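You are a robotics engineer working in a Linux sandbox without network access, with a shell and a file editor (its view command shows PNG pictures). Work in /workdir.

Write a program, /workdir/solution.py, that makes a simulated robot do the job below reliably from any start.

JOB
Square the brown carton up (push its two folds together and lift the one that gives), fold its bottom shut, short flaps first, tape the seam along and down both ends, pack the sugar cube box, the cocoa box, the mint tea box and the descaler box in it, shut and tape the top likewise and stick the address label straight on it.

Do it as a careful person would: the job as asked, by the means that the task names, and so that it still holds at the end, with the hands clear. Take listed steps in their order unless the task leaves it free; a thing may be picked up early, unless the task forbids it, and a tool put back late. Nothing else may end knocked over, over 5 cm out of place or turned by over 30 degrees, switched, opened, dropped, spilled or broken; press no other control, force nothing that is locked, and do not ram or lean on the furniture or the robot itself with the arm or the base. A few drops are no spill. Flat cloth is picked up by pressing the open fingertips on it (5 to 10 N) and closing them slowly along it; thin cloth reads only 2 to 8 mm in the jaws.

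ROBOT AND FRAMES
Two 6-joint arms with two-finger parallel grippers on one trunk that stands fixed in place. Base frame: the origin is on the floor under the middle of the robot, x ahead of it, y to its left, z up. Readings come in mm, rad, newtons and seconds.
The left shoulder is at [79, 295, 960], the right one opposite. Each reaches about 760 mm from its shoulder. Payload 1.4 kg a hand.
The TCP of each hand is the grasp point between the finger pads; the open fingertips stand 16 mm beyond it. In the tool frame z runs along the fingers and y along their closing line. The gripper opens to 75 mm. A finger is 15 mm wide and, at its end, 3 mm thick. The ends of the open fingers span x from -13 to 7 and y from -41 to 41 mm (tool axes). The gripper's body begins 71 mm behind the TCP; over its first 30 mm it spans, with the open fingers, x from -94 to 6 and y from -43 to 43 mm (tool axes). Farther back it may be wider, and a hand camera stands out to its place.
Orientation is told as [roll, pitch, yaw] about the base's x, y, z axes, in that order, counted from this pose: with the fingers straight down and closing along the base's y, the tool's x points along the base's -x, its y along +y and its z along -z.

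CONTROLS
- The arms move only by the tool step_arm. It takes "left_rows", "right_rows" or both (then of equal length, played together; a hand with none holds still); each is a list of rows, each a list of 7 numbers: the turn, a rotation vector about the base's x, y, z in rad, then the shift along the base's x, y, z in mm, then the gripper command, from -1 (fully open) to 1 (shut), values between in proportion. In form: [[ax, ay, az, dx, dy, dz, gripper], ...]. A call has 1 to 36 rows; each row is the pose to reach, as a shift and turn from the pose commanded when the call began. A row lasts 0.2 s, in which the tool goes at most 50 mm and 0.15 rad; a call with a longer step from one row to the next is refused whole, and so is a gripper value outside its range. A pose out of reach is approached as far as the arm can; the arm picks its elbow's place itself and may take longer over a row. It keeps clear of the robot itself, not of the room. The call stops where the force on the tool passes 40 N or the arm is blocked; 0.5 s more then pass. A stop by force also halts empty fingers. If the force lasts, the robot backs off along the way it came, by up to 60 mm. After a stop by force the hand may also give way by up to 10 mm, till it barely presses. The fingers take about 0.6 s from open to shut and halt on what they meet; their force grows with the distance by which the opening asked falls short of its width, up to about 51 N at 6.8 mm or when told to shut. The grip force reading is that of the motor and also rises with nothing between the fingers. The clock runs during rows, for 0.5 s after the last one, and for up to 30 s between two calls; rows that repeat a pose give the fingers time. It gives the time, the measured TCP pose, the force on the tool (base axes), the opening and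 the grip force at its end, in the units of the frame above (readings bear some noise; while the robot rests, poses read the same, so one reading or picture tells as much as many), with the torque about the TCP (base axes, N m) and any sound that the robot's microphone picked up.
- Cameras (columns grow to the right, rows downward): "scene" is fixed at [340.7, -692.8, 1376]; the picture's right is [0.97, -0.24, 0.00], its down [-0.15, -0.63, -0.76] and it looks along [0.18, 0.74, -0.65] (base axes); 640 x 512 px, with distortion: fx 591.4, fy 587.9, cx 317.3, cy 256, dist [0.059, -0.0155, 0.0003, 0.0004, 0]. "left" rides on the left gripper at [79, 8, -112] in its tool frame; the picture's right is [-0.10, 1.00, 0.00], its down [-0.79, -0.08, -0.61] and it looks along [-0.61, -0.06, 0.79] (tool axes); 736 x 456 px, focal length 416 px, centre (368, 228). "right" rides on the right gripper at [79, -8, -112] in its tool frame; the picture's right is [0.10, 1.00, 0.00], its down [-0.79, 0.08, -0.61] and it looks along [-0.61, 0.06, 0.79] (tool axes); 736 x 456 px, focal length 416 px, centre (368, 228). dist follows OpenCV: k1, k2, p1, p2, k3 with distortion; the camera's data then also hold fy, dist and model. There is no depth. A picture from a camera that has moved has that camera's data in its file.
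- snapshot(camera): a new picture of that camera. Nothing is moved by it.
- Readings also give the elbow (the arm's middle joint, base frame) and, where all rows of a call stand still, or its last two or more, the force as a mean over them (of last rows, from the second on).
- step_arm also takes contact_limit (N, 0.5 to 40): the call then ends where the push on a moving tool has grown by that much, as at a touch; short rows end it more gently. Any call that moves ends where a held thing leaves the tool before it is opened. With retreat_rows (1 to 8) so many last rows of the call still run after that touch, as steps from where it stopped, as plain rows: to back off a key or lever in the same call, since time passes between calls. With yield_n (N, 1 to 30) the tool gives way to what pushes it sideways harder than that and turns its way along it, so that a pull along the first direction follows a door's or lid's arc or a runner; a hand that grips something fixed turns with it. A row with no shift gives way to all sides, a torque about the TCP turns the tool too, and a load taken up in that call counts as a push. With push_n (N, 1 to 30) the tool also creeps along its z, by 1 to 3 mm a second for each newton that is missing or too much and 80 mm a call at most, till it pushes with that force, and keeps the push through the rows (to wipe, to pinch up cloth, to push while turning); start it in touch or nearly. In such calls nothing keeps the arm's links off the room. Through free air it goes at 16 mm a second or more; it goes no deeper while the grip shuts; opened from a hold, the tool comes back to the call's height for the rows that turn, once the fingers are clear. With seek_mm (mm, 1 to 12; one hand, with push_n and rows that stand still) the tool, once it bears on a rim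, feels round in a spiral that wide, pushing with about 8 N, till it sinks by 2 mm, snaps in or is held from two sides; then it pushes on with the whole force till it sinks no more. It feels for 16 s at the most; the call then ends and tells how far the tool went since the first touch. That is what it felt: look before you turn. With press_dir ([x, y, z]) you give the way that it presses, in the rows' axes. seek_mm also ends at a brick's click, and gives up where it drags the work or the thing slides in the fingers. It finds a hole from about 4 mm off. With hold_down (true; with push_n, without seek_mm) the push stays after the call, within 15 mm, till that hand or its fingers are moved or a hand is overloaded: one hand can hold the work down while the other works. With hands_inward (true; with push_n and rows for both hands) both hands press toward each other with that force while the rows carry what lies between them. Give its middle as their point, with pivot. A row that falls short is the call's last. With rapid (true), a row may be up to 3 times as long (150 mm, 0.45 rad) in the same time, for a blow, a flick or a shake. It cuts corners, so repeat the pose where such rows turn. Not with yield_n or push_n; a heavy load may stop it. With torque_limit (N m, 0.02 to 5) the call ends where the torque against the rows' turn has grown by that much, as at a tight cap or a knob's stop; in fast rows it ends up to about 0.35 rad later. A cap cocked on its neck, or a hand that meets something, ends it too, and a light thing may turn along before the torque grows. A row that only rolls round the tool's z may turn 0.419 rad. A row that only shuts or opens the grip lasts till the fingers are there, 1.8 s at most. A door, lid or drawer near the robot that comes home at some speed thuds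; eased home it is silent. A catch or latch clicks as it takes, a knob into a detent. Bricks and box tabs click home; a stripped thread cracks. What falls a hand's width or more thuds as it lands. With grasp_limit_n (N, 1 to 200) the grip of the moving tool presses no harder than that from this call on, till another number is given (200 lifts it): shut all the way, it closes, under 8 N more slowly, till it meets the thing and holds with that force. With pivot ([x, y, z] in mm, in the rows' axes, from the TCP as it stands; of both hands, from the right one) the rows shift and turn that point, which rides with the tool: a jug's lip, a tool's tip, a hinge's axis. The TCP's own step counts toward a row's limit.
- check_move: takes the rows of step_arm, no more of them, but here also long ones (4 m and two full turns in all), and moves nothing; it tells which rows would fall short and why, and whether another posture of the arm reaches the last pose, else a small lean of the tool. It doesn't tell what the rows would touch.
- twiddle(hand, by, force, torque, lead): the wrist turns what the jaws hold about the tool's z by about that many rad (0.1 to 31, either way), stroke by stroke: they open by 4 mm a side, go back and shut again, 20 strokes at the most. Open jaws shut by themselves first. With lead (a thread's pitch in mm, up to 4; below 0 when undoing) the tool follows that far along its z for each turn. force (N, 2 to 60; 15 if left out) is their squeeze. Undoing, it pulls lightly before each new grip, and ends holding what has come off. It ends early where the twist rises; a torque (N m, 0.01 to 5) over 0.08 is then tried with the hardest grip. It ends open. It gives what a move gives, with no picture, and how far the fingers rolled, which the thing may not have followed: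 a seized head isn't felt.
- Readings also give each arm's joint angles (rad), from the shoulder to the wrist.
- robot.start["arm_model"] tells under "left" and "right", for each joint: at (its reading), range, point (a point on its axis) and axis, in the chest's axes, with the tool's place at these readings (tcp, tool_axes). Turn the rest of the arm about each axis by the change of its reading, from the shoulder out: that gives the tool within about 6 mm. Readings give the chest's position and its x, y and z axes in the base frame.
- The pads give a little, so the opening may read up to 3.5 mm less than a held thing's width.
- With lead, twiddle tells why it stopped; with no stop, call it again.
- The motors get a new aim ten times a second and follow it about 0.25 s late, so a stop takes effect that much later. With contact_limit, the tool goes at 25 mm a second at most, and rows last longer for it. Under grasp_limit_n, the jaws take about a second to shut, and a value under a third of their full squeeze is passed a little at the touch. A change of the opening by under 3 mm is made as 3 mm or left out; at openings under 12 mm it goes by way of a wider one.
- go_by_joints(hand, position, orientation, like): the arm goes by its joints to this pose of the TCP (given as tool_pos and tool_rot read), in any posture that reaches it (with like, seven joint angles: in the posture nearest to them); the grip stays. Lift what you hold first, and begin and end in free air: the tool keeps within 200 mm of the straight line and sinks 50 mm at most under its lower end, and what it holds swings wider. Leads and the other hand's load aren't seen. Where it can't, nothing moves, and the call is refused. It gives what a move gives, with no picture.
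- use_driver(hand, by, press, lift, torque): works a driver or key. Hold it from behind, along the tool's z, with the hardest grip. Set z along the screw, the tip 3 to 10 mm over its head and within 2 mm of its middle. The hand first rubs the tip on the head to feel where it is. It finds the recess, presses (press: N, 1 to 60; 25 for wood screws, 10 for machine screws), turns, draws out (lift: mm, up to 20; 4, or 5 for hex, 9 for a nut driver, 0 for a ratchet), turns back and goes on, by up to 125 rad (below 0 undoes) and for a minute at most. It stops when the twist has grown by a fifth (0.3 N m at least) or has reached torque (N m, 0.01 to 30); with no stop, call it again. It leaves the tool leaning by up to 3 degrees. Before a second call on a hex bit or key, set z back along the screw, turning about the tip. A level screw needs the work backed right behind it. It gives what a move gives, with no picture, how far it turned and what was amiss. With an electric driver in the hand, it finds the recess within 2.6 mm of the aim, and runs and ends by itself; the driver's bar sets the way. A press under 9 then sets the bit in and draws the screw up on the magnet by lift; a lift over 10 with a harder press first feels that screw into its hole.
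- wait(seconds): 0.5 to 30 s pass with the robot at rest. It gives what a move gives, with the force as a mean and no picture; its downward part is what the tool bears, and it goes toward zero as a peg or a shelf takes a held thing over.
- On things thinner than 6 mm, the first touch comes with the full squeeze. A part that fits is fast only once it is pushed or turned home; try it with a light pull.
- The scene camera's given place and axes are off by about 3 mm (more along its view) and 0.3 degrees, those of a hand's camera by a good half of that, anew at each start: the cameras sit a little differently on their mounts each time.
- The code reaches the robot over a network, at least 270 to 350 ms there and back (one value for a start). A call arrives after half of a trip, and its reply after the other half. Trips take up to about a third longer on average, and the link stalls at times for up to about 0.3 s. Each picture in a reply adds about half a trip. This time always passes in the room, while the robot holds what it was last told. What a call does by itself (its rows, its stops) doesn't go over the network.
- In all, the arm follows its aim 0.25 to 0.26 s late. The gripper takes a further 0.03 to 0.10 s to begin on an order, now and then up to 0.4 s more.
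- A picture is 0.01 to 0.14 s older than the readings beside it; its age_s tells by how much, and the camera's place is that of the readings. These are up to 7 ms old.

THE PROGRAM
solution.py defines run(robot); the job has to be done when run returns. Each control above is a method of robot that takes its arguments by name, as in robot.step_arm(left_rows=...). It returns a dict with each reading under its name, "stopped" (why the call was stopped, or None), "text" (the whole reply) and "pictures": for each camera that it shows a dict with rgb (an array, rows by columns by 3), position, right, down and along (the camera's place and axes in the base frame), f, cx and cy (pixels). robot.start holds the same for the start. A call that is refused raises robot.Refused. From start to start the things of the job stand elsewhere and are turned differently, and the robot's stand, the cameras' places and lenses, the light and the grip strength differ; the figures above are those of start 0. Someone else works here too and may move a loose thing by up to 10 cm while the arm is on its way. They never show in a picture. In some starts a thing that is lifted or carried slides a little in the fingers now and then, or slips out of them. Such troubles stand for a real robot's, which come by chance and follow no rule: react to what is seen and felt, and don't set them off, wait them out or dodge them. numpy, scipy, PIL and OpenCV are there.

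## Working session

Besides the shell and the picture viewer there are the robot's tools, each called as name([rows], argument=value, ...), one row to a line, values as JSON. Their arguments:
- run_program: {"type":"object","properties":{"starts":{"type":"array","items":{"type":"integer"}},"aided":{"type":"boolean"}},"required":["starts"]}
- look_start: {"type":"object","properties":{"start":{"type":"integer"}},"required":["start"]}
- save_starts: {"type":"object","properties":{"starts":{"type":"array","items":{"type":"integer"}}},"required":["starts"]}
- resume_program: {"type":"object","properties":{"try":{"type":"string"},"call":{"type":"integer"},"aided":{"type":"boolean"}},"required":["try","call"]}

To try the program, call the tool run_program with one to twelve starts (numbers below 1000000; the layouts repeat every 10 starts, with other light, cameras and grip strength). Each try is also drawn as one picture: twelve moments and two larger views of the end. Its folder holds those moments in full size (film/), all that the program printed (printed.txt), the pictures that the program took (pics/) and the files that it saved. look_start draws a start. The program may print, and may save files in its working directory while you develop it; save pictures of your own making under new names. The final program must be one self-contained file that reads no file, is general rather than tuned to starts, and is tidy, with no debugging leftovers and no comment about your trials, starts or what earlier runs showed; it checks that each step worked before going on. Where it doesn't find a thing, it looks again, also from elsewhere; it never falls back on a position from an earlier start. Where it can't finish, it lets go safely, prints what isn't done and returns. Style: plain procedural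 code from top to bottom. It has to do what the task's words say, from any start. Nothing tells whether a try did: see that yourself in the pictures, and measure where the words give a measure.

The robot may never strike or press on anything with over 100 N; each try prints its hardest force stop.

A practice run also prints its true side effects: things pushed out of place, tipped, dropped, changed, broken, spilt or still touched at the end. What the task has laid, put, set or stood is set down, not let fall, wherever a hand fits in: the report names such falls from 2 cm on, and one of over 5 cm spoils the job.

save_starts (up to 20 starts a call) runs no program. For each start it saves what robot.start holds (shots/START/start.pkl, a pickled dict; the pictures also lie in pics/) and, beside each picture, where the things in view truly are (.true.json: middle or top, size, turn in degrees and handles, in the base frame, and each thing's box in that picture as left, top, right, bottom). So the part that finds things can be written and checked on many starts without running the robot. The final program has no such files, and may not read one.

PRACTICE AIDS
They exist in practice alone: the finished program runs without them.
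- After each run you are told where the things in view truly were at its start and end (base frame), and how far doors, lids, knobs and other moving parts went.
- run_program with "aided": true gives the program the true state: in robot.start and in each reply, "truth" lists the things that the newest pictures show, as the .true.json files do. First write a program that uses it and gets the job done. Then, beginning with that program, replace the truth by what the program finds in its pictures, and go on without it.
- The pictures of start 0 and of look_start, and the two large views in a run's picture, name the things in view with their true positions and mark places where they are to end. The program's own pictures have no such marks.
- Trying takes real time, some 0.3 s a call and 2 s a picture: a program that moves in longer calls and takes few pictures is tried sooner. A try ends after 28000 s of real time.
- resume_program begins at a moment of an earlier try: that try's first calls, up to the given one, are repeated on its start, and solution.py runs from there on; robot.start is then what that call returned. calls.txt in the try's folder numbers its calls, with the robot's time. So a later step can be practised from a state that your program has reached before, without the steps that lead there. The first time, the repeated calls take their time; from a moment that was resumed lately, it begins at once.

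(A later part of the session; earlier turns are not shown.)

View /workdir/tmp/scenes2.png

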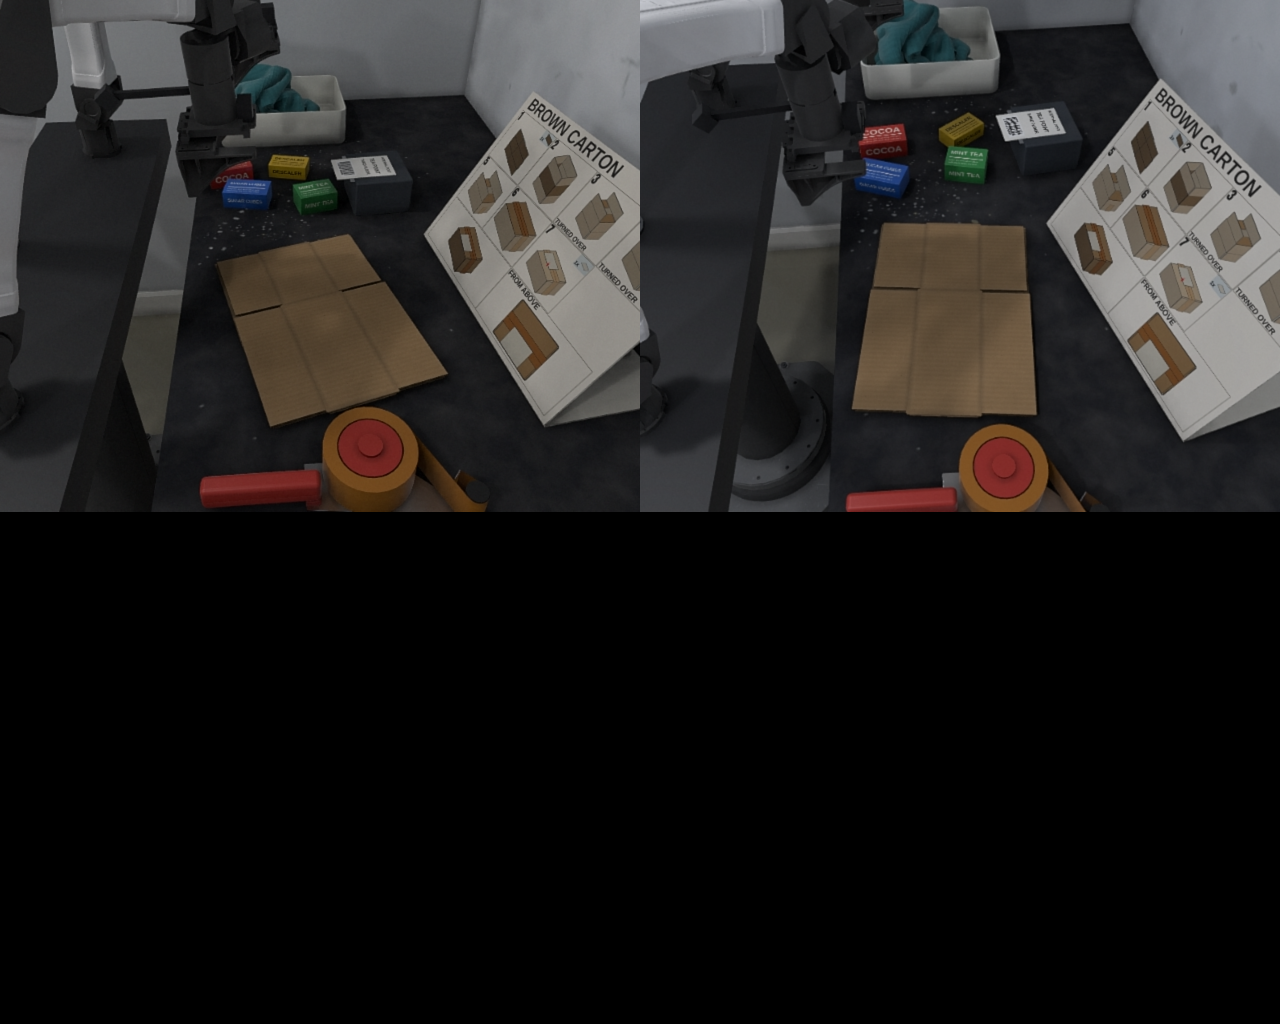

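```bash
cd /workdir; cat > solution.py <<'EOF'
import numpy as np, os, sys, pickle
from scipy.spatial.transform import Rotation as Rot
R0=np.diag([-1.,1,-1])
def Rof(rpy): return Rot.from_euler('xyz',rpy).as_matrix()@R0
def run(robot):
    print(os.getcwd(), os.listdir('.'), sys.version, sys.path)
    print([a for a in dir(robot) if not a.startswith('_')])
    s=robot.start
    print(s.keys())
    cmd={h:[np.array(s[h+'_tool_pos'],float),Rof(s[h+'_tool_rot'])] for h in ('left','right')}
    def go(h,p,R,g=-1):
        p0,Ra=cmd[h]
        d=np.array(p)-p0; w=Rot.from_matrix(R@Ra.T).as_rotvec()
        n=int(max(np.linalg.norm(d)/30,np.linalg.norm(w)/0.12))+1
        rows=[list(w*k/n)+list(d*k/n)+[g] for k in range(1,n+1)]
        print(robot.check_move(**{h+'_rows':rows})['text'])
        r=robot.step_arm(**{h+'_rows':rows})
        cmd[h]=[np.array(p,float),R]
        print(p,Rot.from_matrix(R@R0).as_euler('xyz'))
        print(r['text']); print({k:v for k,v in r.items() if k not in('text','pictures','truth')}, r['pictures'].keys())
        return r
    def snap(c):
        r=robot.snapshot(camera=c)
        print(r.keys(), r['text'])
        for t in r.get('truth',[]):
            if 'carton' not in str(t.get('name') if isinstance(t,dict) else t): print('  ',t)
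    go('right',[430,-420,950],Rof([0,0.3,0]))
    snap('right')
    go('right',[560,-420,900],Rof([0,0.5,0]))
    snap('right')
    go('right',[480,-330,880],Rof([-0.6,0.3,0]))
    snap('right')
    go('right',[520,-200,950],Rof([0,-0.5,0]))
    snap('right')
    go('left',[560,215,930],Rof([0,0,0]))
    snap('left')
    snap('scene')
    print(robot.wait(seconds=1)['text'])
EOF
```

```text
(no output)
```

run_program(starts=[0], aided=true)

```text
start 0: the program ran to its end; ended at 18 s after 17 calls; force stops 0; side effects: none; picture: runs/003_start0/film.png
truly, at the start (base frame, mm): brown carton middle [504.0, -58.0, 752.0], turned -106.0 degrees; sugar cube box middle [401.0, 209.0, 768.0], turned -18.0 degrees; brown carton inside top [461.0, -46.0, 828.0], turned -106.0 degrees; cocoa box middle [410.0, 299.0, 770.0], turned -9.0 degrees; mint tea box middle [548.0, 166.0, 770.0], turned -7.0 degrees; descaler box middle [545.0, 283.0, 765.0], turned -19.0 degrees; address label middle [659.0, 215.0, 825.0], turned -108.0 degrees; brown carton front bottom flap middle [418.0, -33.0, 752.0], turned to 0.0 degrees (shut 90.0, open 0.0); brown carton left bottom flap middle [431.0, -6.0, 758.0], turned to 0.0 degrees (shut 90.0, open 0.0); brown carton back bottom flap middle [376.0, -177.0, 761.0], turned to 0.0 degrees (shut 90.0, open 0.0); brown carton right bottom flap middle [372.0, -207.0, 754.0], turned to -0.0 degrees (shut 90.0, open 0.0); brown carton left wall middle [512.0, -29.0, 758.0], turned to 2.0 degrees (shut 90.0, open 0.0); brown carton back wall middle [462.0, -202.0, 761.0], turned to 178.0 degrees (shut 90.0, open 0.0); brown carton right wall middle [453.0, -231.0, 754.0], turned to 2.0 degrees (shut 90.0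, open 0.0); brown carton left top flap middle [594.0, -53.0, 758.0], turned to 0.0 degrees (shut 90.0, open 0.0); brown carton front top flap middle [589.0, -83.0, 752.0], turned to 0.0 degrees (shut 90.0, open 0.0)
truly, at the end (base frame, mm): brown carton middle [504.0, -58.0, 752.0], turned -106.0 degrees; sugar cube box middle [401.0, 209.0, 768.0], turned -18.0 degrees; brown carton inside top [461.0, -46.0, 828.0], turned -106.0 degrees; cocoa box middle [410.0, 299.0, 770.0], turned -9.0 degrees; mint tea box middle [548.0, 166.0, 770.0], turned -7.0 degrees; descaler box middle [545.0, 283.0, 765.0], turned -19.0 degrees; address label middle [659.0, 215.0, 825.0], turned -108.0 degrees; brown carton back bottom flap middle [376.0, -177.0, 761.0], turned to 0.0 degrees (shut 90.0, open 0.0); label feeder middle [684.0, 207.0, 787.0], turned -108.0 degrees; brown carton front bottom flap middle [418.0, -33.0, 752.0], turned to 0.0 degrees (shut 90.0, open 0.0); brown carton left bottom flap middle [431.0, -6.0, 758.0], turned to 0.0 degrees (shut 90.0, open 0.0); brown carton right bottom flap middle [372.0, -207.0, 754.0], turned to -0.0 degrees (shut 90.0, open 0.0); brown carton back wall middle [462.0, -202.0, 761.0], turned to 178.0 degrees (shut 90.0, open 0.0); brown carton left wall middle [512.0, -29.0, 758.0], turned to 2.0 degrees (shut 90.0, open 0.0); brown carton right wall middle [453.0, -231.0, 754.0], turned to 2.0 degrees (shut 90.0, open 0.0); brown carton back top flap middle [547.0, -227.0, 761.0], turned to 0.0 degrees (shut 90.0, open 0.0)
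truly, parts that move: brown carton front bottom flap turns from 90 (shut) to 0 (open) degrees: 0 at the start, 0 to 0 on the way, 0 at the end; brown carton left bottom flap turns from 90 (shut) to 0 (open) degrees: 0 at the start, 0 to 0 on the way, 0 at the end; brown carton back bottom flap turns from 90 (shut) to 0 (open) degrees: 0 at the start, 0 to 0 on the way, 0 at the end; brown carton right bottom flap turns from 90 (shut) to 0 (open) degrees: -0 at the start, -0 to -0 on the way, -0 at the end; brown carton left wall turns from 90 (shut) to 0 (open) degrees: 2 at the start, 2 to 2 on the way, 2 at the end; brown carton back wall turns from 90 (shut) to 0 (open) degrees: 178 at the start, 178 to 178 on the way, 178 at the end; brown carton right wall turns from 90 (shut) to 0 (open) degrees: 2 at the start, 2 to 2 on the way, 2 at the end; brown carton left top flap turns from 90 (shut) to 0 (open) degrees: 0 at the start, 0 to 0 on the way, 0 at the end
6.0], 'yaw': -18.0, 'tilt': 0, 'foot_top_z': [750.0, 786.0]}
   {'name': 'cocoa box', 'centre': [410.0, 299.0, 770.0], 'size': [90.0, 50.0, 40.0], 'yaw': -9.0, 'tilt': 0, 'foot_top_z': [750.0, 790.0]}
   {'name': 'mint tea box', 'centre': [548.0, 166.0, 770.0], 'size': [75.0, 54.0, 40.0], 'yaw': -7.0, 'tilt': 0, 'foot_top_z': [750.0, 790.0]}
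   {'name': 'descaler box', 'centre': [545.0, 283.0, 765.0], 'size': [80.0, 46.0, 30.0], 'yaw': -19.0, 'tilt': 0, 'foot_top_z': [750.0, 780.0]}
   {'name': 'address label', 'centre': [659.0, 215.0, 825.0], 'size': [76.0, 114.0, 0.0], 'yaw': -108.0, 'tilt': 0, 'foot_top_z': [824.0, 826.0]}
   {'name': 'label feeder', 'centre': [684.0, 207.0, 787.0], 'size': [120.0, 118.0, 75.0], 'yaw': -108.0, 'tilt': 0, 'foot_top_z': [750.0, 825.0]}
dict_keys(['stopped', 'text', 'taken', 'truth', 'pictures']) taken
   {'name': 'sugar cube box', 'centre': [401.0, 209.0, 768.0], 'size': [88.0, 52.0, 36.0], 'yaw': -18.0, 'tilt': 0, 'foot_top_z': [750.0, 786.0]}
   {'name': 'cocoa box', 'centre': [410.0, 299.0, 770.0], 'size': [90.0, 50.0, 40.0], 'yaw': -9.0, 'tilt': 0, 'foot_top_z': [750.0, 790.0]}
   {'name': 'mint tea box', 'centre': [548.0, 166.0, 770.0], 'size': [75.0, 54.0, 40.0], 'yaw': -7.0, 'tilt': 0, 'foot_top_z': [750.0, 790.0]}
   {'name': 'descaler box', 'centre': [545.0, 283.0, 765.0], 'size': [80.0, 46.0, 30.0], 'yaw': -19.0, 'tilt': 0, 'foot_top_z': [750.0, 780.0]}
   {'name': 'address label', 'centre': [659.0, 215.0, 825.0], 'size': [76.0, 114.0, 0.0], 'yaw': -108.0, 'tilt': 0, 'foot_top_z': [824.0, 826.0]}
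   {'name': 'label feeder', 'centre': [684.0, 207.0, 787.0], 'size': [120.0, 118.0, 75.0], 'yaw': -108.0, 'tilt': 0, 'foot_top_z': [750.0, 825.0]}
clock: 17.6
left_tool_pos: [477.8, 212.5, 947.0]
left_tool_rot: [0.0, -0.021, 0.002]
left_wrist_force: [-4.7, 0.3, -0.6]
left_mean force: [-5.01, 0.58, -1.09]
left_wrist_torque: [0.0, -0.02, 0.03]
left_gripper_width: 75.0
left_grasp_force: 0.1
left_joint angles: [0.188, 0.853, 0.0, 0.74, 1.527, 1.574, 0.19]
left_elbow: [274.9, 259.1, 1134.0]
right_tool_pos: [345.1, -91.2, 999.2]
right_tool_rot: [-0.009, -0.773, 0.016]
right_wrist_force: [2.5, 1.5, 0.9]
right_mean force: [1.99, 1.3, 0.99]
right_wrist_torque: [-0.04, 0.06, 0.06]
right_gripper_width: 75.0
right_grasp_force: 0.1
right_joint angles: [0.806, -0.091, 0.0, 1.953, 0.684, 2.098, 0.628]
right_elbow: [56.9, -303.0, 1223.1]
chest position: [0.2, -0.1, 960.1]
chest axes: [[1.0, 0.0, 0.0], [0.0, 1.0, 0.0], [0.0, 0.0, 1.0]]
```

```bash
cd /workdir; ls -R runs/003_start0; cat runs/003_start0/calls.txt; grep -v "'name'" runs/003_start0/printed.txt | cut -c1-700 | head -130
```

```text
runs/003_start0:
calls.txt
film
film.png
pics
printed.txt
solution.py

runs/003_start0/film:
00_0s.png
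01_0s.png
02_5s.png
03_5s.png
04_5s.png
05_12s.png
06_12s.png
07_16s.png
08_16s.png
09_16s.png
10_18s.png
11_18s.png

runs/003_start0/pics:
000_left.json
000_left.png
000_right.json
000_right.png
000_scene.json
000_scene.png
003_right.json
003_right.png
007_right.json
007_right.png
010_right.json
010_right.png
014_right.json
014_right.png
017_left.json
017_left.png
018_scene.json
018_scene.png
1 0.2 s check_move
2 3.3 s step_arm
3 3.7 s snapshot
4 4.2 s check_move
5 5.2 s step_arm
6 5.5 s snapshot
7 6.0 s check_move
8 8.1 s step_arm
9 8.5 s snapshot
10 9.0 s check_move
11 11.7 s step_arm
12 12.1 s snapshot
13 12.6 s check_move
14 14.8 s step_arm
15 15.1 s snapshot
16 15.6 s snapshot
17 17.6 s wait
['Refused', 'start']
dict_keys(['stopped', 'text', 'clock', 'left_tool_pos', 'left_tool_rot', 'left_wrist_force', 'left_wrist_torque', 'left_gripper_width', 'left_grasp_force', 'left_joint angles', 'left_elbow', 'right_tool_pos', 'right_tool_rot', 'right_wrist_force', 'right_wrist_torque', 'right_gripper_width', 'right_grasp_force', 'right_joint angles', 'right_elbow', 'chest position', 'chest axes', 'truth', 'pictures', 'arm_model'])
right hand would fall short: row 11, 12, 13, 14 (row 11: joint 4 at its end (1 is at the shoulder); short by 30.0 mm and 0.035 rad; no clear posture reaches the last pose from here; it does with the tool turned by [0.0, -0.262, 0.0] rad about the base axes)
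[430, -420, 950] [0.  0.3 0. ]
clock: 3.3
left_tool_pos: [332.7, 213.9, 966.1]
left_tool_rot: [0.002, -0.005, -0.004]
left_wrist_force: [-1.2, 0.1, -0.2]
left_wrist_torque: [0.0, -0.01, -0.02]
left_gripper_width: 75.0
left_grasp_force: 0.1
left_joint angles: [0.267, 0.209, 0.0, 1.648, 1.279, 1.574, 0.264]
left_elbow: [132.1, 280.1, 1218.0]
right_tool_pos: [382.1, -308.7, 954.8]
right_tool_rot: [0.016, 0.198, 0.002]
right_wrist_force: [-6.8, 0.5, -2.2]
right_wrist_torque: [0.03, -0.07, -0.01]
right_gripper_width: 75.0
right_grasp_force: 0.0
right_joint angles: [-0.028, 0.562, 0.0, 1.257, 1.522, 1.56, -0.03]
right_elbow: [221.0, -305.0, 1183.0]
right hand out of reach, approached as far as the arm can: row 11 (row 11: joint 4 at its end (1 is at the shoulder); short by 30.0 mm and 0.035 rad)
right joints allow a turn about the tool's z of: [2.094, -2.094]
chest position: [0.2, -0.1, 960.1]
chest axes: [[1.0, 0.0, 0.0], [0.0, 1.0, 0.0], [0.0, 0.0, 1.0]]
{'stopped': None, 'clock': 3.3, 'left_tool_pos': [332.7, 213.9, 966.1], 'left_tool_rot': [0.002, -0.005, -0.004], 'left_wrist_force': [-1.2, 0.1, -0.2], 'left_wrist_torque': [0.0, -0.01, -0.02], 'left_gripper_width': 75.0, 'left_grasp_force': 0.1, 'left_joint angles': [0.267, 0.209, 0.0, 1.648, 1.279, 1.574, 0.264], 'left_elbow': [132.1, 280.1, 1218.0], 'right_tool_pos': [382.1, -308.7, 954.8], 'right_tool_rot': [0.016, 0.198, 0.002], 'right_wrist_force': [-6.8, 0.5, -2.2], 'right_wrist_torque': [0.03, -0.07, -0.01], 'right_gripper_width': 75.0, 'right_grasp_force': 0.0, 'right_joint angles': [-0.028, 0.562, 0.0, 1.257, 1.522, 1.56, -0.03], 'right_elbow': [221.0, -305.0, 1183.0], 'right hand
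dict_keys(['stopped', 'text', 'taken', 'truth', 'pictures']) taken
right hand would fall short: row 1, 2, 3, 4, 5 (row 1: joint 4 at its end (1 is at the shoulder); short by 25.0 mm and 0.035 rad; no clear posture reaches the last pose from here; it does with the tool turned by [0.0, -0.524, 0.0] rad about the base axes)
[560, -420, 900] [0.  0.5 0. ]
clock: 5.2
left_tool_pos: [332.7, 214.0, 966.1]
left_tool_rot: [0.002, -0.005, -0.002]
left_wrist_force: [-0.5, 0.6, -0.9]
left_wrist_torque: [-0.01, 0.0, -0.01]
left_gripper_width: 75.0
left_grasp_force: 0.0
left_joint angles: [0.267, 0.209, 0.0, 1.648, 1.279, 1.574, 0.264]
left_elbow: [132.1, 280.1, 1218.0]
right_tool_pos: [384.9, -309.0, 952.7]
right_tool_rot: [0.016, 0.2, 0.002]
right_wrist_force: [-6.6, 0.3, -1.9]
right_wrist_torque: [0.06, -0.04, -0.01]
right_gripper_width: 75.0
right_grasp_force: 0.0
right_joint angles: [-0.03, 0.576, 0.0, 1.244, 1.522, 1.56, -0.03]
right_elbow: [223.9, -305.1, 1181.1]
right hand out of reach, approached as far as the arm can: row 1 (row 1: joint 4 at its end (1 is at the shoulder); short by 24.0 mm and 0.035 rad)
right joints allow a turn about the tool's z of: [2.094, -2.094]
chest position: [0.2, -0.1, 960.1]
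chest axes: [[1.0, 0.0, 0.0], [0.0, 1.0, 0.0], [0.0, 0.0, 1.0]]
{'stopped': None, 'clock': 5.2, 'left_tool_pos': [332.7, 214.0, 966.1], 'left_tool_rot': [0.002, -0.005, -0.002], 'left_wrist_force': [-0.5, 0.6, -0.9], 'left_wrist_torque': [-0.01, 0.0, -0.01], 'left_gripper_width': 75.0, 'left_grasp_force': 0.0, 'left_joint angles': [0.267, 0.209, 0.0, 1.648, 1.279, 1.574, 0.264], 'left_elbow': [132.1, 280.1, 1218.0], 'right_tool_pos': [384.9, -309.0, 952.7], 'right_tool_rot': [0.016, 0.2, 0.002], 'right_wrist_force': [-6.6, 0.3, -1.9], 'right_wrist_torque': [0.06, -0.04, -0.01], 'right_gripper_width': 75.0, 'right_grasp_force': 0.0, 'right_joint angles': [-0.03, 0.576, 0.0, 1.244, 1.522, 1.56, -0.03], 'right_elbow': [223.9, -305.1, 1181.1], 'right hand ou
dict_keys(['stopped', 'text', 'taken', 'truth', 'pictures']) taken
every row is in reach
[480, -330, 880] [-0.6  0.3  0. ]
clock: 8.1
left_tool_pos: [332.7, 214.1, 966.1]
left_tool_rot: [0.002, -0.007, -0.002]
left_wrist_force: [0.0, 0.4, -0.3]
left_wrist_torque: [0.04, 0.0, 0.05]
left_gripper_width: 75.0
left_grasp_force: 0.0
left_joint angles: [0.267, 0.209, 0.0, 1.648, 1.279, 1.574, 0.264]
left_elbow: [132.1, 280.1, 1218.0]
right_tool_pos: [308.5, -219.2, 930.3]
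right_tool_rot: [-0.553, 0.045, 0.166]
right_wrist_force: [2.2, 0.7, 0.4]
right_wrist_torque: [0.1, -0.04, 0.06]
right_gripper_width: 75.0
right_grasp_force: 0.1
right_joint angles: [0.553, 0.347, 0.0, 1.733, 1.33, 2.061, 0.442]
right_elbow: [154.0, -242.0, 1208.1]
right joints allow a turn about the tool's z of: [1.571, -2.618]
chest position: [0.2, -0.1, 960.1]
chest axes: [[1.0, 0.0, 0.0], [0.0, 1.0, 0.0], [0.0, 0.0, 1.0]]
{'stopped': None, 'clock': 8.1, 'left_tool_pos': [332.7, 214.1, 966.1], 'left_tool_rot': [0.002, -0.007, -0.002], 'left_wrist_force': [0.0, 0.4, -0.3], 'left_wrist_torque': [0.04, 0.0, 0.05], 'left_gripper_width': 75.0, 'left_grasp_force': 0.0, 'left_joint angles': [0.267, 0.209, 0.0, 1.648, 1.279, 1.574, 0.264], 'left_elbow': [132.1, 280.1, 1218.0], 'right_tool_pos': [308.5, -219.2, 930.3], 'right_tool_rot': [-0.553, 0.045, 0.166], 'right_wrist_force': [2.2, 0.7, 0.4], 'right_wrist_torque': [0.1, -0.04, 0.06], 'right_gripper_width': 75.0, 'right_grasp_force': 0.1, 'right_joint angles': [0.553, 0.347, 0.0, 1.733, 1.33, 2.061, 0.442], 'right_elbow': [154.0, -242.0, 1208.1], "right joints allo
dict_keys(['stopped', 'text', 'taken', 'truth', 'pictures']) taken
every row is in reach
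[520, -200, 950] [ 0.  -0.5  0. ]
clock: 11.7
left_tool_pos: [332.7, 213.9, 966.1]
left_tool_rot: [0.002, -0.007, -0.003]
left_wrist_force: [-0.9, 0.3, 0.2]
left_wrist_torque: [-0.01, 0.01, -0.01]
left_gripper_width: 75.0
left_grasp_force: 0.1
left_joint angles: [0.267, 0.209, 0.0, 1.648, 1.279, 1.574, 0.264]
left_elbow: [132.1, 280.1, 1218.0]
right_tool_pos: [345.3, -91.2, 999.4]
right_tool_rot: [-0.009, -0.773, 0.016]
right_wrist_force: [1.9, 1.2, -0.6]
right_wrist_torque: [0.0, 0.02, 0.07]
right_gripper_width: 75.0
right_grasp_force: 0.0
right_joint angles: [0.806, -0.091, 0.0, 1.951, 0.684, 2.098, 0.628]
right_elbow: [56.9, -303.0, 1223.1]
right joints allow a turn about the tool's z of: [1.396, -2.793]
chest position: [0.2, -0.1, 960.1]
chest axes: [[1.0, 0.0, 0.0], [0.0, 1.0, 0.0], [0.0, 0.0, 1.0]]
{'stopped': None, 'clock': 11.7, 'left_tool_pos': [332.7, 213.9, 966.1], 'left_tool_rot': [0.002, -0.007, -0.003], 'left_wrist_force': [-0.9, 0.3, 0.2], 'left_wrist_torque': [-0.01, 0.01, -0.01], 'left_gripper_width': 75.0, 'left_grasp_force': 0.1, 'left_joint angles': [0.267, 0.209, 0.0, 1.648, 1.279, 1.574, 0.264], 'left_elbow': [132.1, 280.1, 1218.0], 'right_tool_pos': [345.3, -91.2, 999.4], 'right_tool_rot': [-0.009, -0.773, 0.016], 'right_wrist_force': [1.9, 1.2, -0.6], 'right_wrist_torque': [0.0, 0.02, 0.07], 'right_gripper_width': 75.0, 'right_grasp_force': 0.0, 'right_joint angles': [0.806, -0.091, 0.0, 1.951, 0.684, 2.098, 0.628], 'right_elbow': [56.9, -303.0, 1223.1], "right joints
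dict_keys(['stopped', 'text', 'taken', 'truth', 'pictures']) taken
left hand would fall short: row 6, 7, 8 (row 6: joint 4 at its end (1 is at the shoulder); short by 26.0 mm and 0.0 rad; no clear posture reaches the last pose from here; it does with the tool turned by [0.0, -0.262, 0.0] rad about the base axes)
[560, 215, 930] [0. 0. 0.]
clock: 14.8
left_tool_pos: [477.9, 212.4, 947.3]
left_tool_rot: [0.0, -0.023, 0.0]
left_wrist_force: [1.6, -0.9, 1.3]
left_wrist_torque: [0.0, 0.07, 0.06]
left_gripper_width: 75.0
left_grasp_force: 0.0
left_joint angles: [0.188, 0.852, 0.0, 0.74, 1.527, 1.574, 0.188]
left_elbow: [274.9, 259.1, 1134.0]
left hand out of reach, approached as far as the arm can: row 6 (row 6: joint 4 at its end (1 is at the shoulder); short by 26.0 mm and 0.0 rad)
right_tool_pos: [345.2, -91.2, 999.2]
right_tool_rot: [-0.009, -0.773, 0.016]
right_wrist_force: [2.3, 2.1, 0.2]
right_wrist_torque: [0.03, 0.06, 0.05]
right_gripper_width: 75.0
right_grasp_force: 0.0
right_joint angles: [0.806, -0.091, 0.0, 1.951, 0.684, 2.098, 0.628]
right_elbow: [56.9, -303.0, 1223.1]
left joints allow a turn about the tool's z of: [2.269, -1.92]
chest position: [0.2, -0.1, 960.1]
chest axes: [[1.0, 0.0, 0.0], [0.0, 1.0, 0.0], [0.0, 0.0, 1.0]]
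{'stopped': None, 'clock': 14.8, 'left_tool_pos': [477.9, 212.4, 947.3], 'left_tool_rot': [0.0, -0.023, 0.0], 'left_wrist_force': [1.6, -0.9, 1.3], 'left_wrist_torque': [0.0, 0.07, 0.06], 'left_gripper_width': 75.0, 'left_grasp_force': 0.0, 'left_joint angles': [0.188, 0.852, 0.0, 0.74, 1.527, 1.574, 0.188], 'left_elbow': [274.9, 259.1, 1134.0], 'left hand out of reach, approached as far as the arm can': 'row 6 (row 6: joint 4 at its end (1 is at the shoulder); short by 26.0 mm and 0.0 rad)', 'right_tool_pos': [345.2, -91.2, 999.2], 'right_tool_rot': [-0.009, -0.773, 0.016], 'right_wrist_force': [2.3, 2.1, 0.2], 'right_wrist_torque': [0.03, 0.06, 0.05], 'right_gripper_width': 75.0, 'right_gr
dict_keys(['stopped', 'text', 'taken', 'truth', 'pictures']) taken
dict_keys(['stopped', 'text', 'taken', 'truth', 'pictures']) taken
clock: 17.6
left_tool_pos: [477.8, 212.5, 947.0]
left_tool_rot: [0.0, -0.021, 0.002]
```

View /workdir/runs/003_start0/film.png

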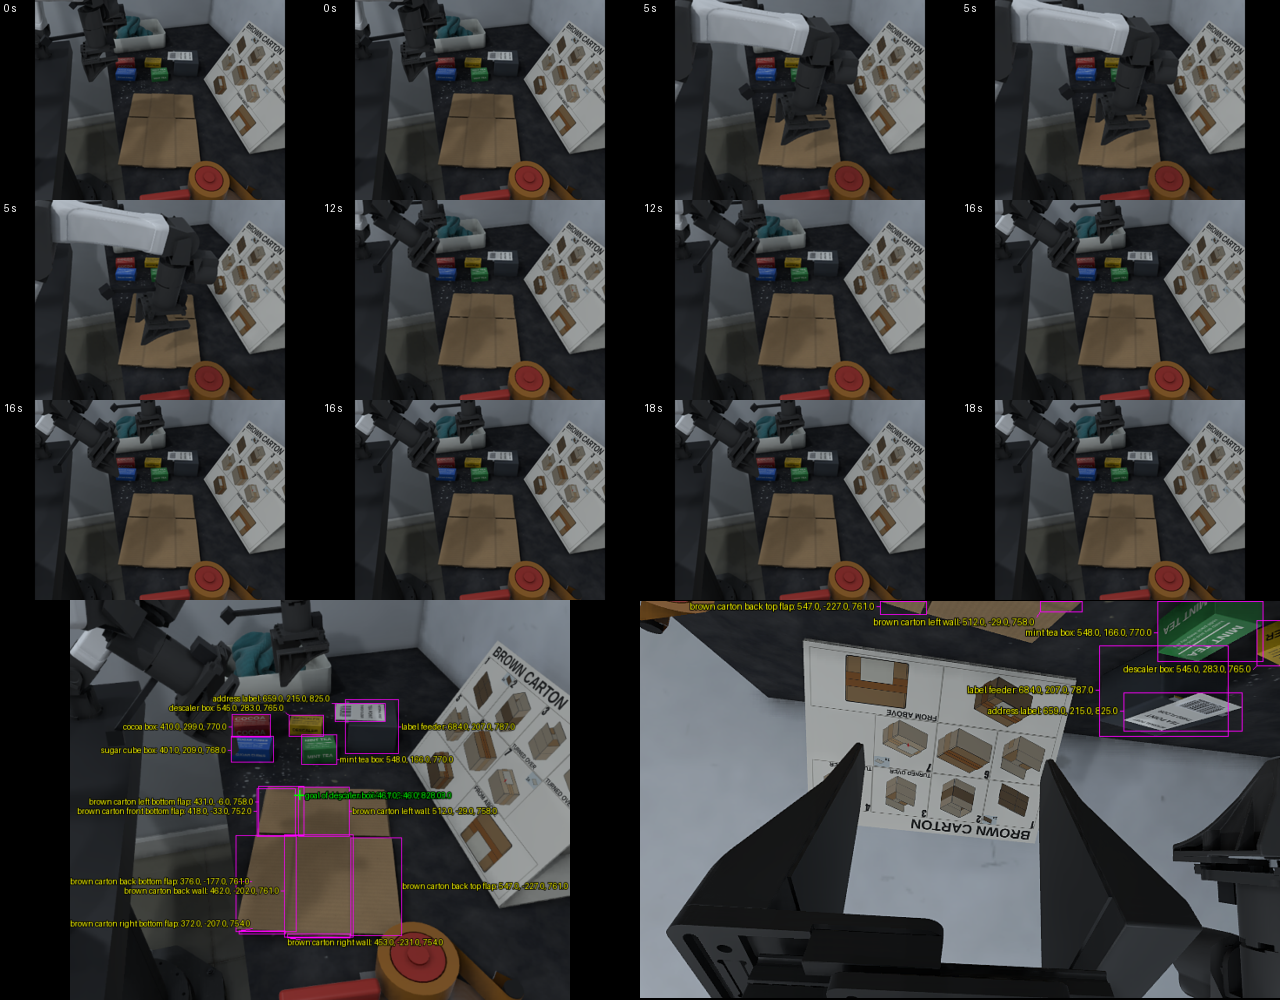

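```bash
cd /workdir; cat > mont.py <<'EOF'
import sys,glob
from PIL import Image, ImageDraw
# usage: mont.py out cols scale files...
out=sys.argv[1]; cols=int(sys.argv[2]); sc=float(sys.argv[3]); fs=sys.argv[4:]
ims=[Image.open(f).convert('RGB') for f in fs]
ims=[im.resize((int(im.width*sc),int(im.height*sc)),Image.LANCZOS) for im in ims]
w=max(i.width for i in ims); h=max(i.height for i in ims)
rows=(len(ims)+cols-1)//cols
W=Image.new('RGB',(w*cols,h*rows))
for j,im in enumerate(ims):
    d=ImageDraw.Draw(im); d.text((3,3),'/'.join(fs[j].split('/')[-1:]),fill=(255,255,0))
    W.paste(im,((j%cols)*w,(j//cols)*h))
W.save(out)
EOF
python3 mont.py tmp/m.png 2 1 runs/003_start0/pics/00[37]_right.png runs/003_start0/pics/010_right.png runs/003_start0/pics/017_left.png
```

```text
(no output)
```

View /workdir/tmp/m.png

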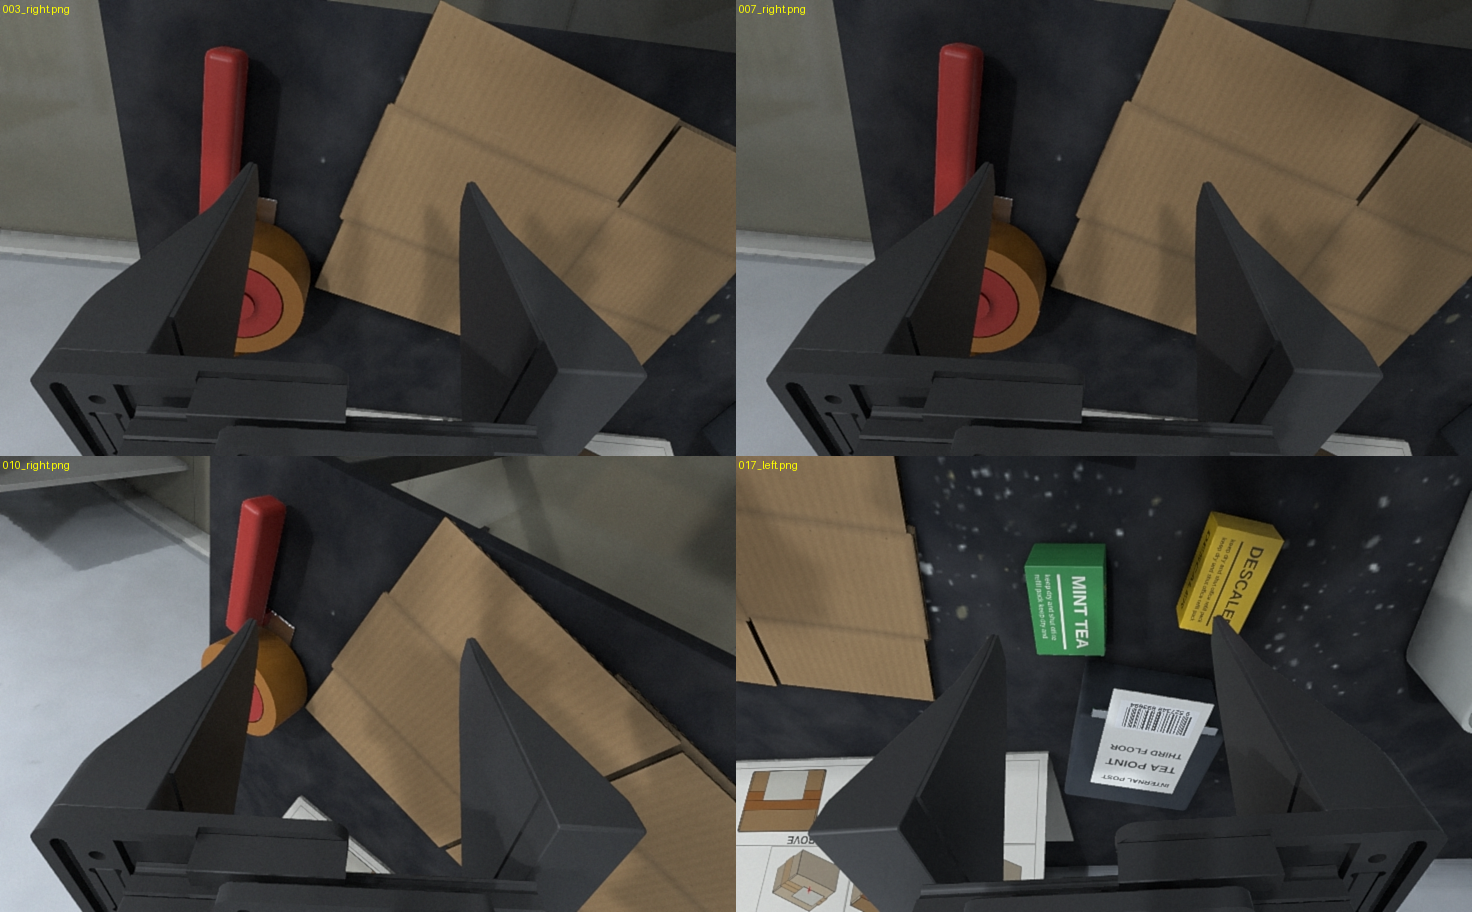

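```bash
cd /workdir; grep "'name'" runs/003_start0/printed.txt | grep -v box\' | sort | uniq -c | cut -c1-400; grep -o "'name': '[a-z ]*'" runs/003_start0/printed.txt | sort | uniq -c
python3 - <<'EOF'
import pickle,numpy as np
from scipy.spatial.transform import Rotation as Rot
np.set_printoptions(precision=2,suppress=True)
for i in (0,5):
  s=pickle.load(open(f'shots/{i}/start.pkl','rb'))
  for h in ('left','right'):
    m=s['arm_model'][h]; P=np.array(m['point']); A=np.array(m['axis']); T=np.array(m['tool_axes']); tcp=np.array(m['tcp'])
    W=P[5]+A[5]*np.dot(P[6]-P[5],A[5])
    print(h,np.linalg.norm(P[3]-P[1]),np.linalg.norm(P[4]-P[3]),np.linalg.norm(W-P[4]),T@(tcp-W),T.T@(tcp-W), m['at'])
    v=P[4]-P[3]; print(np.arctan2(np.hypot(v[0],v[1]),v[2])-m['at'][1]-m['at'][3]); v=W-P[4]; print(np.arctan2(v[:2]@(P[4]-P[3])[:2]/np.linalg.norm((P[4]-P[3])[:2]),v[2])-m['at'][1]-m['at'][3]-m['at'][4])
    print(T, s[h+'_tool_rot'])
EOF
```

```text
      6    {'name': 'address label', 'centre': [659.0, 215.0, 825.0], 'size': [76.0, 114.0, 0.0], 'yaw': -108.0, 'tilt': 0, 'foot_top_z': [824.0, 826.0]}
      2    {'name': 'label feeder', 'centre': [684.0, 207.0, 787.0], 'size': [120.0, 118.0, 75.0], 'yaw': -108.0, 'tilt': 0, 'foot_top_z': [750.0, 825.0]}
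      3    {'name': 'red tape gun', 'centre': [511.0, -401.0, 779.0], 'size': [307.0, 125.0, 58.0], 'yaw': -6.0, 'tilt': 0, 'foot_top_z': [750.0, 808.0], 'handles': [[416.0, -408.0, 779.0]]}
      6 'name': 'address label'
      6 'name': 'cocoa box'
      6 'name': 'descaler box'
      2 'name': 'label feeder'
      6 'name': 'mint tea box'
      3 'name': 'red tape gun'
      6 'name': 'sugar cube box'
left 263.9619290731146 252.29827585617784 74.01047668777477 [ 44.06  -0.04 166.34] [ 42.12  -0.04 166.84] [0.26721, 0.20944, 0.0, 1.64777, 1.27915, 1.57341, 0.26424]
-0.24042013339768498
-6.787893485737939e-05
[[-1.    0.   -0.01]
 [ 0.    1.    0.  ]
 [ 0.01  0.   -1.  ]] [0.002, -0.005, -0.004]
right 264.0359634595257 252.2373881881907 73.95947231491202 [ 44.02   0.04 166.28] [ 44.04   0.04 166.27] [0.79482, 0.34261, 0.0, 1.47149, 1.31598, 1.55945, 0.79203]
-0.23973559824150925
-0.00023751201187005577
[[-1.   -0.    0.  ]
 [-0.    1.    0.02]
 [-0.    0.02 -1.  ]] [0.016, 0.0, 0.002]
left 263.9705097165212 252.1947461784246 74.03455569189957 [ 44.    -0.01 166.27] [ 47.56   0.02 165.29] [-0.64542, 0.08098, 0.0, 1.80432, 1.25297, 1.59314, -0.63931]
-0.24028651164611614
-0.00020491574219128061
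[[-1.   -0.01  0.01]
 [-0.01  1.    0.02]
 [-0.01  0.02 -1.  ]] [0.019, 0.011, 0.005]
right 263.96721387323845 252.27576181631085 74.02257650770184 [ 43.99   0.08 166.27] [ 42.31   0.07 166.71] [0.5126, 0.21991, 0.0, 1.63049, 1.28055, 1.56224, 0.51068]
-0.24035082274050446
0.0009454048298753737
[[-1.   -0.   -0.01]
 [-0.    1.    0.01]
 [ 0.01  0.01 -1.  ]] [0.012, -0.005, 0.002]
```

```bash
cd /workdir; cat > base.py <<'EOF'
import numpy as np, cv2, pickle, time
from scipy.spatial.transform import Rotation as Rot
from scipy.optimize import least_squares
np.set_printoptions(precision=1,suppress=True,linewidth=200)
R0=np.diag([-1.,1,-1])
EX,EY,EZ=np.eye(3)
SIDE={'left':1.,'right':-1.}
LIM=np.array([[-2.583,3.019],[-1.536,2.059],[0.035,3.054],[-1.536,1.536],[0.035,3.107],[-2.059,2.059]])
def rv(v): return Rot.from_rotvec(v).as_matrix()
def lg(R): return Rot.from_matrix(R).as_rotvec()
def Rx(a): return rv(EX*a)
def Ry(a): return rv(EY*a)
def Rz(a): return rv(EZ*a)
def Rof(rpy): return Rot.from_euler('xyz',rpy).as_matrix()@R0
def rpy(R): return Rot.from_matrix(R@R0).as_euler('xyz')
def unit(v): v=np.asarray(v,float); return v/np.linalg.norm(v)
def T(p,R=np.eye(3)):
    M=np.eye(4); M[:3,:3]=R; M[:3,3]=p; return M
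def inv(M): return T(-M[:3,:3].T@M[:3,3],M[:3,:3].T)
def ap(M,p): return np.asarray(p,float)@M[:3,:3].T+M[:3,3]
def fk(h,q,full=False):
    s=-SIDE[h]
    R=Rz(s*q[0]); p=np.array([60,300*SIDE[h],960.])+R@[20,0,0]; pts=[p]
    R=R@Ry(q[1]); p=p+R@[0,0,264]; pts.append(p)
    R=R@Ry(q[2]); p=p+R@[-60,0,245]; pts.append(p)
    R=R@Ry(q[3]); p=p+R@[0,0,74]; pts.append(p)
    R=R@Rx(s*(q[4]-np.pi/2))@Rz(s*q[5])
    M=T(p+R@[44,0,166.3],R)
    return (M,pts) if full else M
def ik(h,M):
    s=-SIDE[h]; R=M[:3,:3]; W=M[:3,3]-R@[44,0,166.3]-[60,300*SIDE[h],960.]
    az=np.arctan2(W[1],W[0]); Rl=Rz(-az)@R; z=Rl[:,2]
    th=np.arctan2(z[0],z[2]); 
    if th<-0.5: th+=2*np.pi
    b=-np.arcsin(np.clip(z[1],-1,1))
    R6=(Ry(th)@Rx(b)).T@Rl; q6=np.arctan2(R6[1,0],R6[0,0])
    r=np.hypot(W[0],W[1])-20-74*np.sin(th); zz=W[2]-74*np.cos(th)
    L2=np.hypot(245,60); d=np.hypot(r,zz); c=(d*d-264**2-L2**2)/(2*264*L2)
    if abs(c)>1: return None
    e=np.arccos(c); q2=np.arctan2(r,zz)-np.arctan2(L2*np.sin(e),264+L2*np.cos(e)); q3=e+np.arctan2(60,245)
    return np.array([s*az,q2,q3,th-q2-q3,np.pi/2+s*b,s*q6])
def margin(h,M):
    q=ik(h,M)
    if q is None: return -1.
    return float(min((q-LIM[:,0]).min(),(LIM[:,1]-q).min(),q[2]-0.45))
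CAM={}
for h_,s_ in SIDE.items():
    a_=unit([-0.61,-0.06*s_,0.79]); r_=np.array([-0.1*s_,1,0]); r_=unit(r_-a_*(a_@r_))
    CAM[h_]=T([79,8*s_,-112],np.c_[r_,np.cross(a_,r_),a_])
class S: pass
G=S()
def joints(r,h): return np.delete(np.array(r[h+'_joint angles']),2)
def meas(h,r=None):
    r=r or G.last
    return T(r[h+'_tool_pos'],Rof(r[h+'_tool_rot']))
def init(robot):
    G.robot=robot; G.last=robot.start; G.n=0; G.log=[]
    if 'left_tool_pos' not in G.last: G.last=robot.wait(seconds=0.5); G.n+=1
    G.cmd={h:meas(h) for h in SIDE}; G.grip={h:1-2*G.last[h+'_gripper_width']/75 if G.last[h+'_grasp_force']<5 else 1. for h in SIDE}
    G.grip={h:float(np.clip(g,-1,1)) for h,g in G.grip.items()}
def interp(A,B,t):
    return T(A[:3,3]+(B[:3,3]-A[:3,3])*t,rv(lg(B[:3,:3]@A[:3,:3].T)*t)@A[:3,:3])
def nsteps(A,B,v,w=None):
    w=w or min(0.14,v*0.004)
    return max(1,int(np.ceil(max(np.linalg.norm(B[:3,3]-A[:3,3])/v,np.linalg.norm(lg(B[:3,:3]@A[:3,:3].T))/w))))
def play(paths,grips={},quiet=False,**kw):
    n=len(next(iter(paths.values())))
    for i in range(0,n,36):
        args={}
        for h,P in paths.items():
            C=G.cmd[h]; g=grips.get(h,G.grip[h]); g=np.broadcast_to(g,n)
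            args[h+'_rows']=[[round(float(x),5) for x in list(lg(M[:3,:3]@C[:3,:3].T))+list(M[:3,3]-C[:3,3])+[gg]] for M,gg in zip(P[i:i+36],g[i:i+36])]
        r=G.robot.step_arm(**args,**kw); G.n+=1; G.last=r
        short=[k for k in r if 'out of reach' in k]
        for h,P in paths.items():
            G.cmd[h]=meas(h) if r['stopped'] or short else P[min(i+36,n)-1]
            G.grip[h]=args[h+'_rows'][-1][6]
        extra=[l for l in r['text'].split('\n') if not l.startswith(('left_','right_','chest','clock','left joints','right joints'))]
        if not quiet or extra:
            print(f'#{G.n} t={r["clock"]}',*[f'{h[0].upper()} {meas(h)[:3,3]} e={meas(h)[:3,3]-P[min(i+36,n)-1][:3,3]} F={np.array(r.get(h+"_mean force",r[h+"_wrist_force"]))} w={r[h+"_gripper_width"]}/{r[h+"_grasp_force"]};' for h,P in paths.items()],extra or '')
        if r['stopped'] or short: break
    return r
def move(v=35,w=None,hold=0,grips={},**kw):
    goals={h:kw.pop(h) for h in SIDE if h in kw}
    goals={h:(g if isinstance(g,list) else [g]) for h,g in goals.items()}
    paths={h:[] for h in goals}; cur={h:G.cmd[h] for h in goals}
    for k in range(len(next(iter(goals.values())))):
        n=max(nsteps(cur[h],goals[h][k],v,w) for h in goals)
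        for h in goals:
            paths[h]+=[interp(cur[h],goals[h][k],(i+1)/n) for i in range(n)]; cur[h]=goals[h][k]
    for h in goals:
        paths[h]+=[cur[h]]*hold
        m=min(margin(h,M) for M in paths[h])
        if m<0.01: print('MARGIN',h,m,ik(h,min(paths[h],key=lambda M:margin(h,M))))
    return play(paths,grips,**kw)
def jmove(h,M,v=45,**kw):
    qa=ik(h,G.cmd[h]); qb=ik(h,M); assert margin(h,M)>0,(h,qb)
    n=2
    while True:
        P=[fk(h,qa+(qb-qa)*i/n) for i in range(n+1)]
        if max(nsteps(a,b,v,0.14) for a,b in zip(P,P[1:]))==1: break
        n+=1
    return play({h:P[1:]},**kw)
def grip(h,g,n=3,**kw): return play({h:[G.cmd[h]]*n},{h:g},**kw)
def shift(M,d): return T(M[:3,3]+np.asarray(d,float),M[:3,:3])
def snap(c):
    r=G.robot.snapshot(camera=c); G.n+=1
    p=r['pictures'][c]; G.truth={t['name']:t for t in r.get('truth',[])}
    G.log.append(dict(n=G.n,cam=c,pic=p,truth=G.truth,read={k:v for k,v in G.last.items() if k not in('pictures','truth')}))
    return p
def dump(): pickle.dump(G.log,open('log.pkl','wb'))
def view(h,target,az,el,dist,row=110,col=368,roll=0.):
    d=np.array([np.cos(az)*np.cos(el),np.sin(az)*np.cos(el),-np.sin(el)])
    r=np.array([-np.sin(az),np.cos(az),0]); Rc=np.c_[r,np.cross(d,r),d]@Rz(roll)
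    ray=unit([(col-368)/416,(row-228)/416,1]); ax=np.cross(ray,EZ); 
    Rc=Rc@rv(unit(ax)*np.arccos(ray[2])) if np.linalg.norm(ax)>1e-6 else Rc
    return T(np.asarray(target,float)-d*dist,Rc)@inv(CAM[h])
def say(*names):
    for n,t in G.truth.items():
        if any(k in n for k in names): print('   ',n.replace('brown carton','bc'),{k:v for k,v in t.items() if k in('centre','yaw','tilt','now','size','handles') and not (k in('handles','centre') and 'now' in t)})
EOF
python3 - <<'EOF'
from base import *
np.set_printoptions(precision=3)
for i in (0,5):
  s=pickle.load(open(f'shots/{i}/start.pkl','rb'))
  for h in SIDE:
    q=joints(s,h); M=fk(h,q); print(M[:3,3],rpy(M[:3,:3]),s[h+'_tool_pos'],s[h+'_tool_rot']); print(q,ik(h,meas(h,s)))
    c=s['pictures'][h]; C=T(c['position'],np.c_[c['right'],c['down'],c['along']]); print(inv(meas(h,s))@C)
print(CAM)
print(fk('right',[0.553, 0.347, 1.733, 1.33, 2.061, 0.442])[:3,3], rpy(fk('right',[0.553, 0.347, 1.733, 1.33, 2.061, 0.442])[:3,:3]))
EOF
```

```text
[332.608 214.082 966.078] [ 0.002 -0.006 -0.003] [332.7, 213.8, 966.1] [0.002, -0.005, -0.004]
[0.267 0.209 1.648 1.279 1.574 0.264] [0.268 0.211 1.646 1.281 1.574 0.264]
[[  -0.095   -0.786   -0.61    78.972]
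 [   0.995   -0.074   -0.06     7.506]
 [   0.002   -0.613    0.79  -111.781]
 [   0.       0.       0.       1.   ]]
[269.627 -39.265 967.909] [ 0.017 -0.     0.002] [269.5, -39.3, 967.7] [0.016, 0.0, 0.002]
[0.794 0.342 1.471 1.316 1.559 0.792] [0.794 0.343 1.471 1.317 1.56  0.792]
[[   0.099   -0.787   -0.609   80.419]
 [   0.995    0.079    0.06    -7.828]
 [   0.001   -0.612    0.791 -113.24 ]
 [   0.       0.       0.       1.   ]]
[248.148 479.326 964.697] [0.02  0.01  0.007] [248.7, 479.6, 964.7] [0.019, 0.011, 0.005]
[-0.646  0.08   1.805  1.253  1.593 -0.639] [-0.646  0.083  1.802  1.254  1.593 -0.641]
[[  -0.096   -0.787   -0.61    78.913]
 [   0.995   -0.077   -0.057    7.318]
 [  -0.002   -0.612    0.791 -112.02 ]
 [   0.       0.       0.       1.   ]]
[ 304.726 -135.77   967.296] [ 0.013 -0.005  0.002] [304.5, -136.1, 967.2] [0.012, -0.005, 0.002]
[0.513 0.22  1.63  1.281 1.562 0.511] [0.513 0.219 1.632 1.281 1.563 0.511]
[[   0.097   -0.787   -0.61    79.155]
 [   0.995    0.076    0.061   -8.782]
 [  -0.002   -0.613    0.79  -113.311]
 [   0.       0.       0.       1.   ]]
{'left': array([[  -0.099,   -0.786,   -0.61 ,   79.   ],
       [   0.995,   -0.079,   -0.06 ,    8.   ],
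       [  -0.001,   -0.613,    0.79 , -112.   ],
       [   0.   ,    0.   ,    0.   ,    1.   ]]), 'right': array([[   0.099,   -0.786,   -0.61 ,   79.   ],
       [   0.995,    0.079,    0.06 ,   -8.   ],
       [   0.001,   -0.613,    0.79 , -112.   ],
       [   0.   ,    0.   ,    0.   ,    1.   ]])}
[ 308.303 -219.233  930.41 ] [-0.552  0.046  0.166]
```

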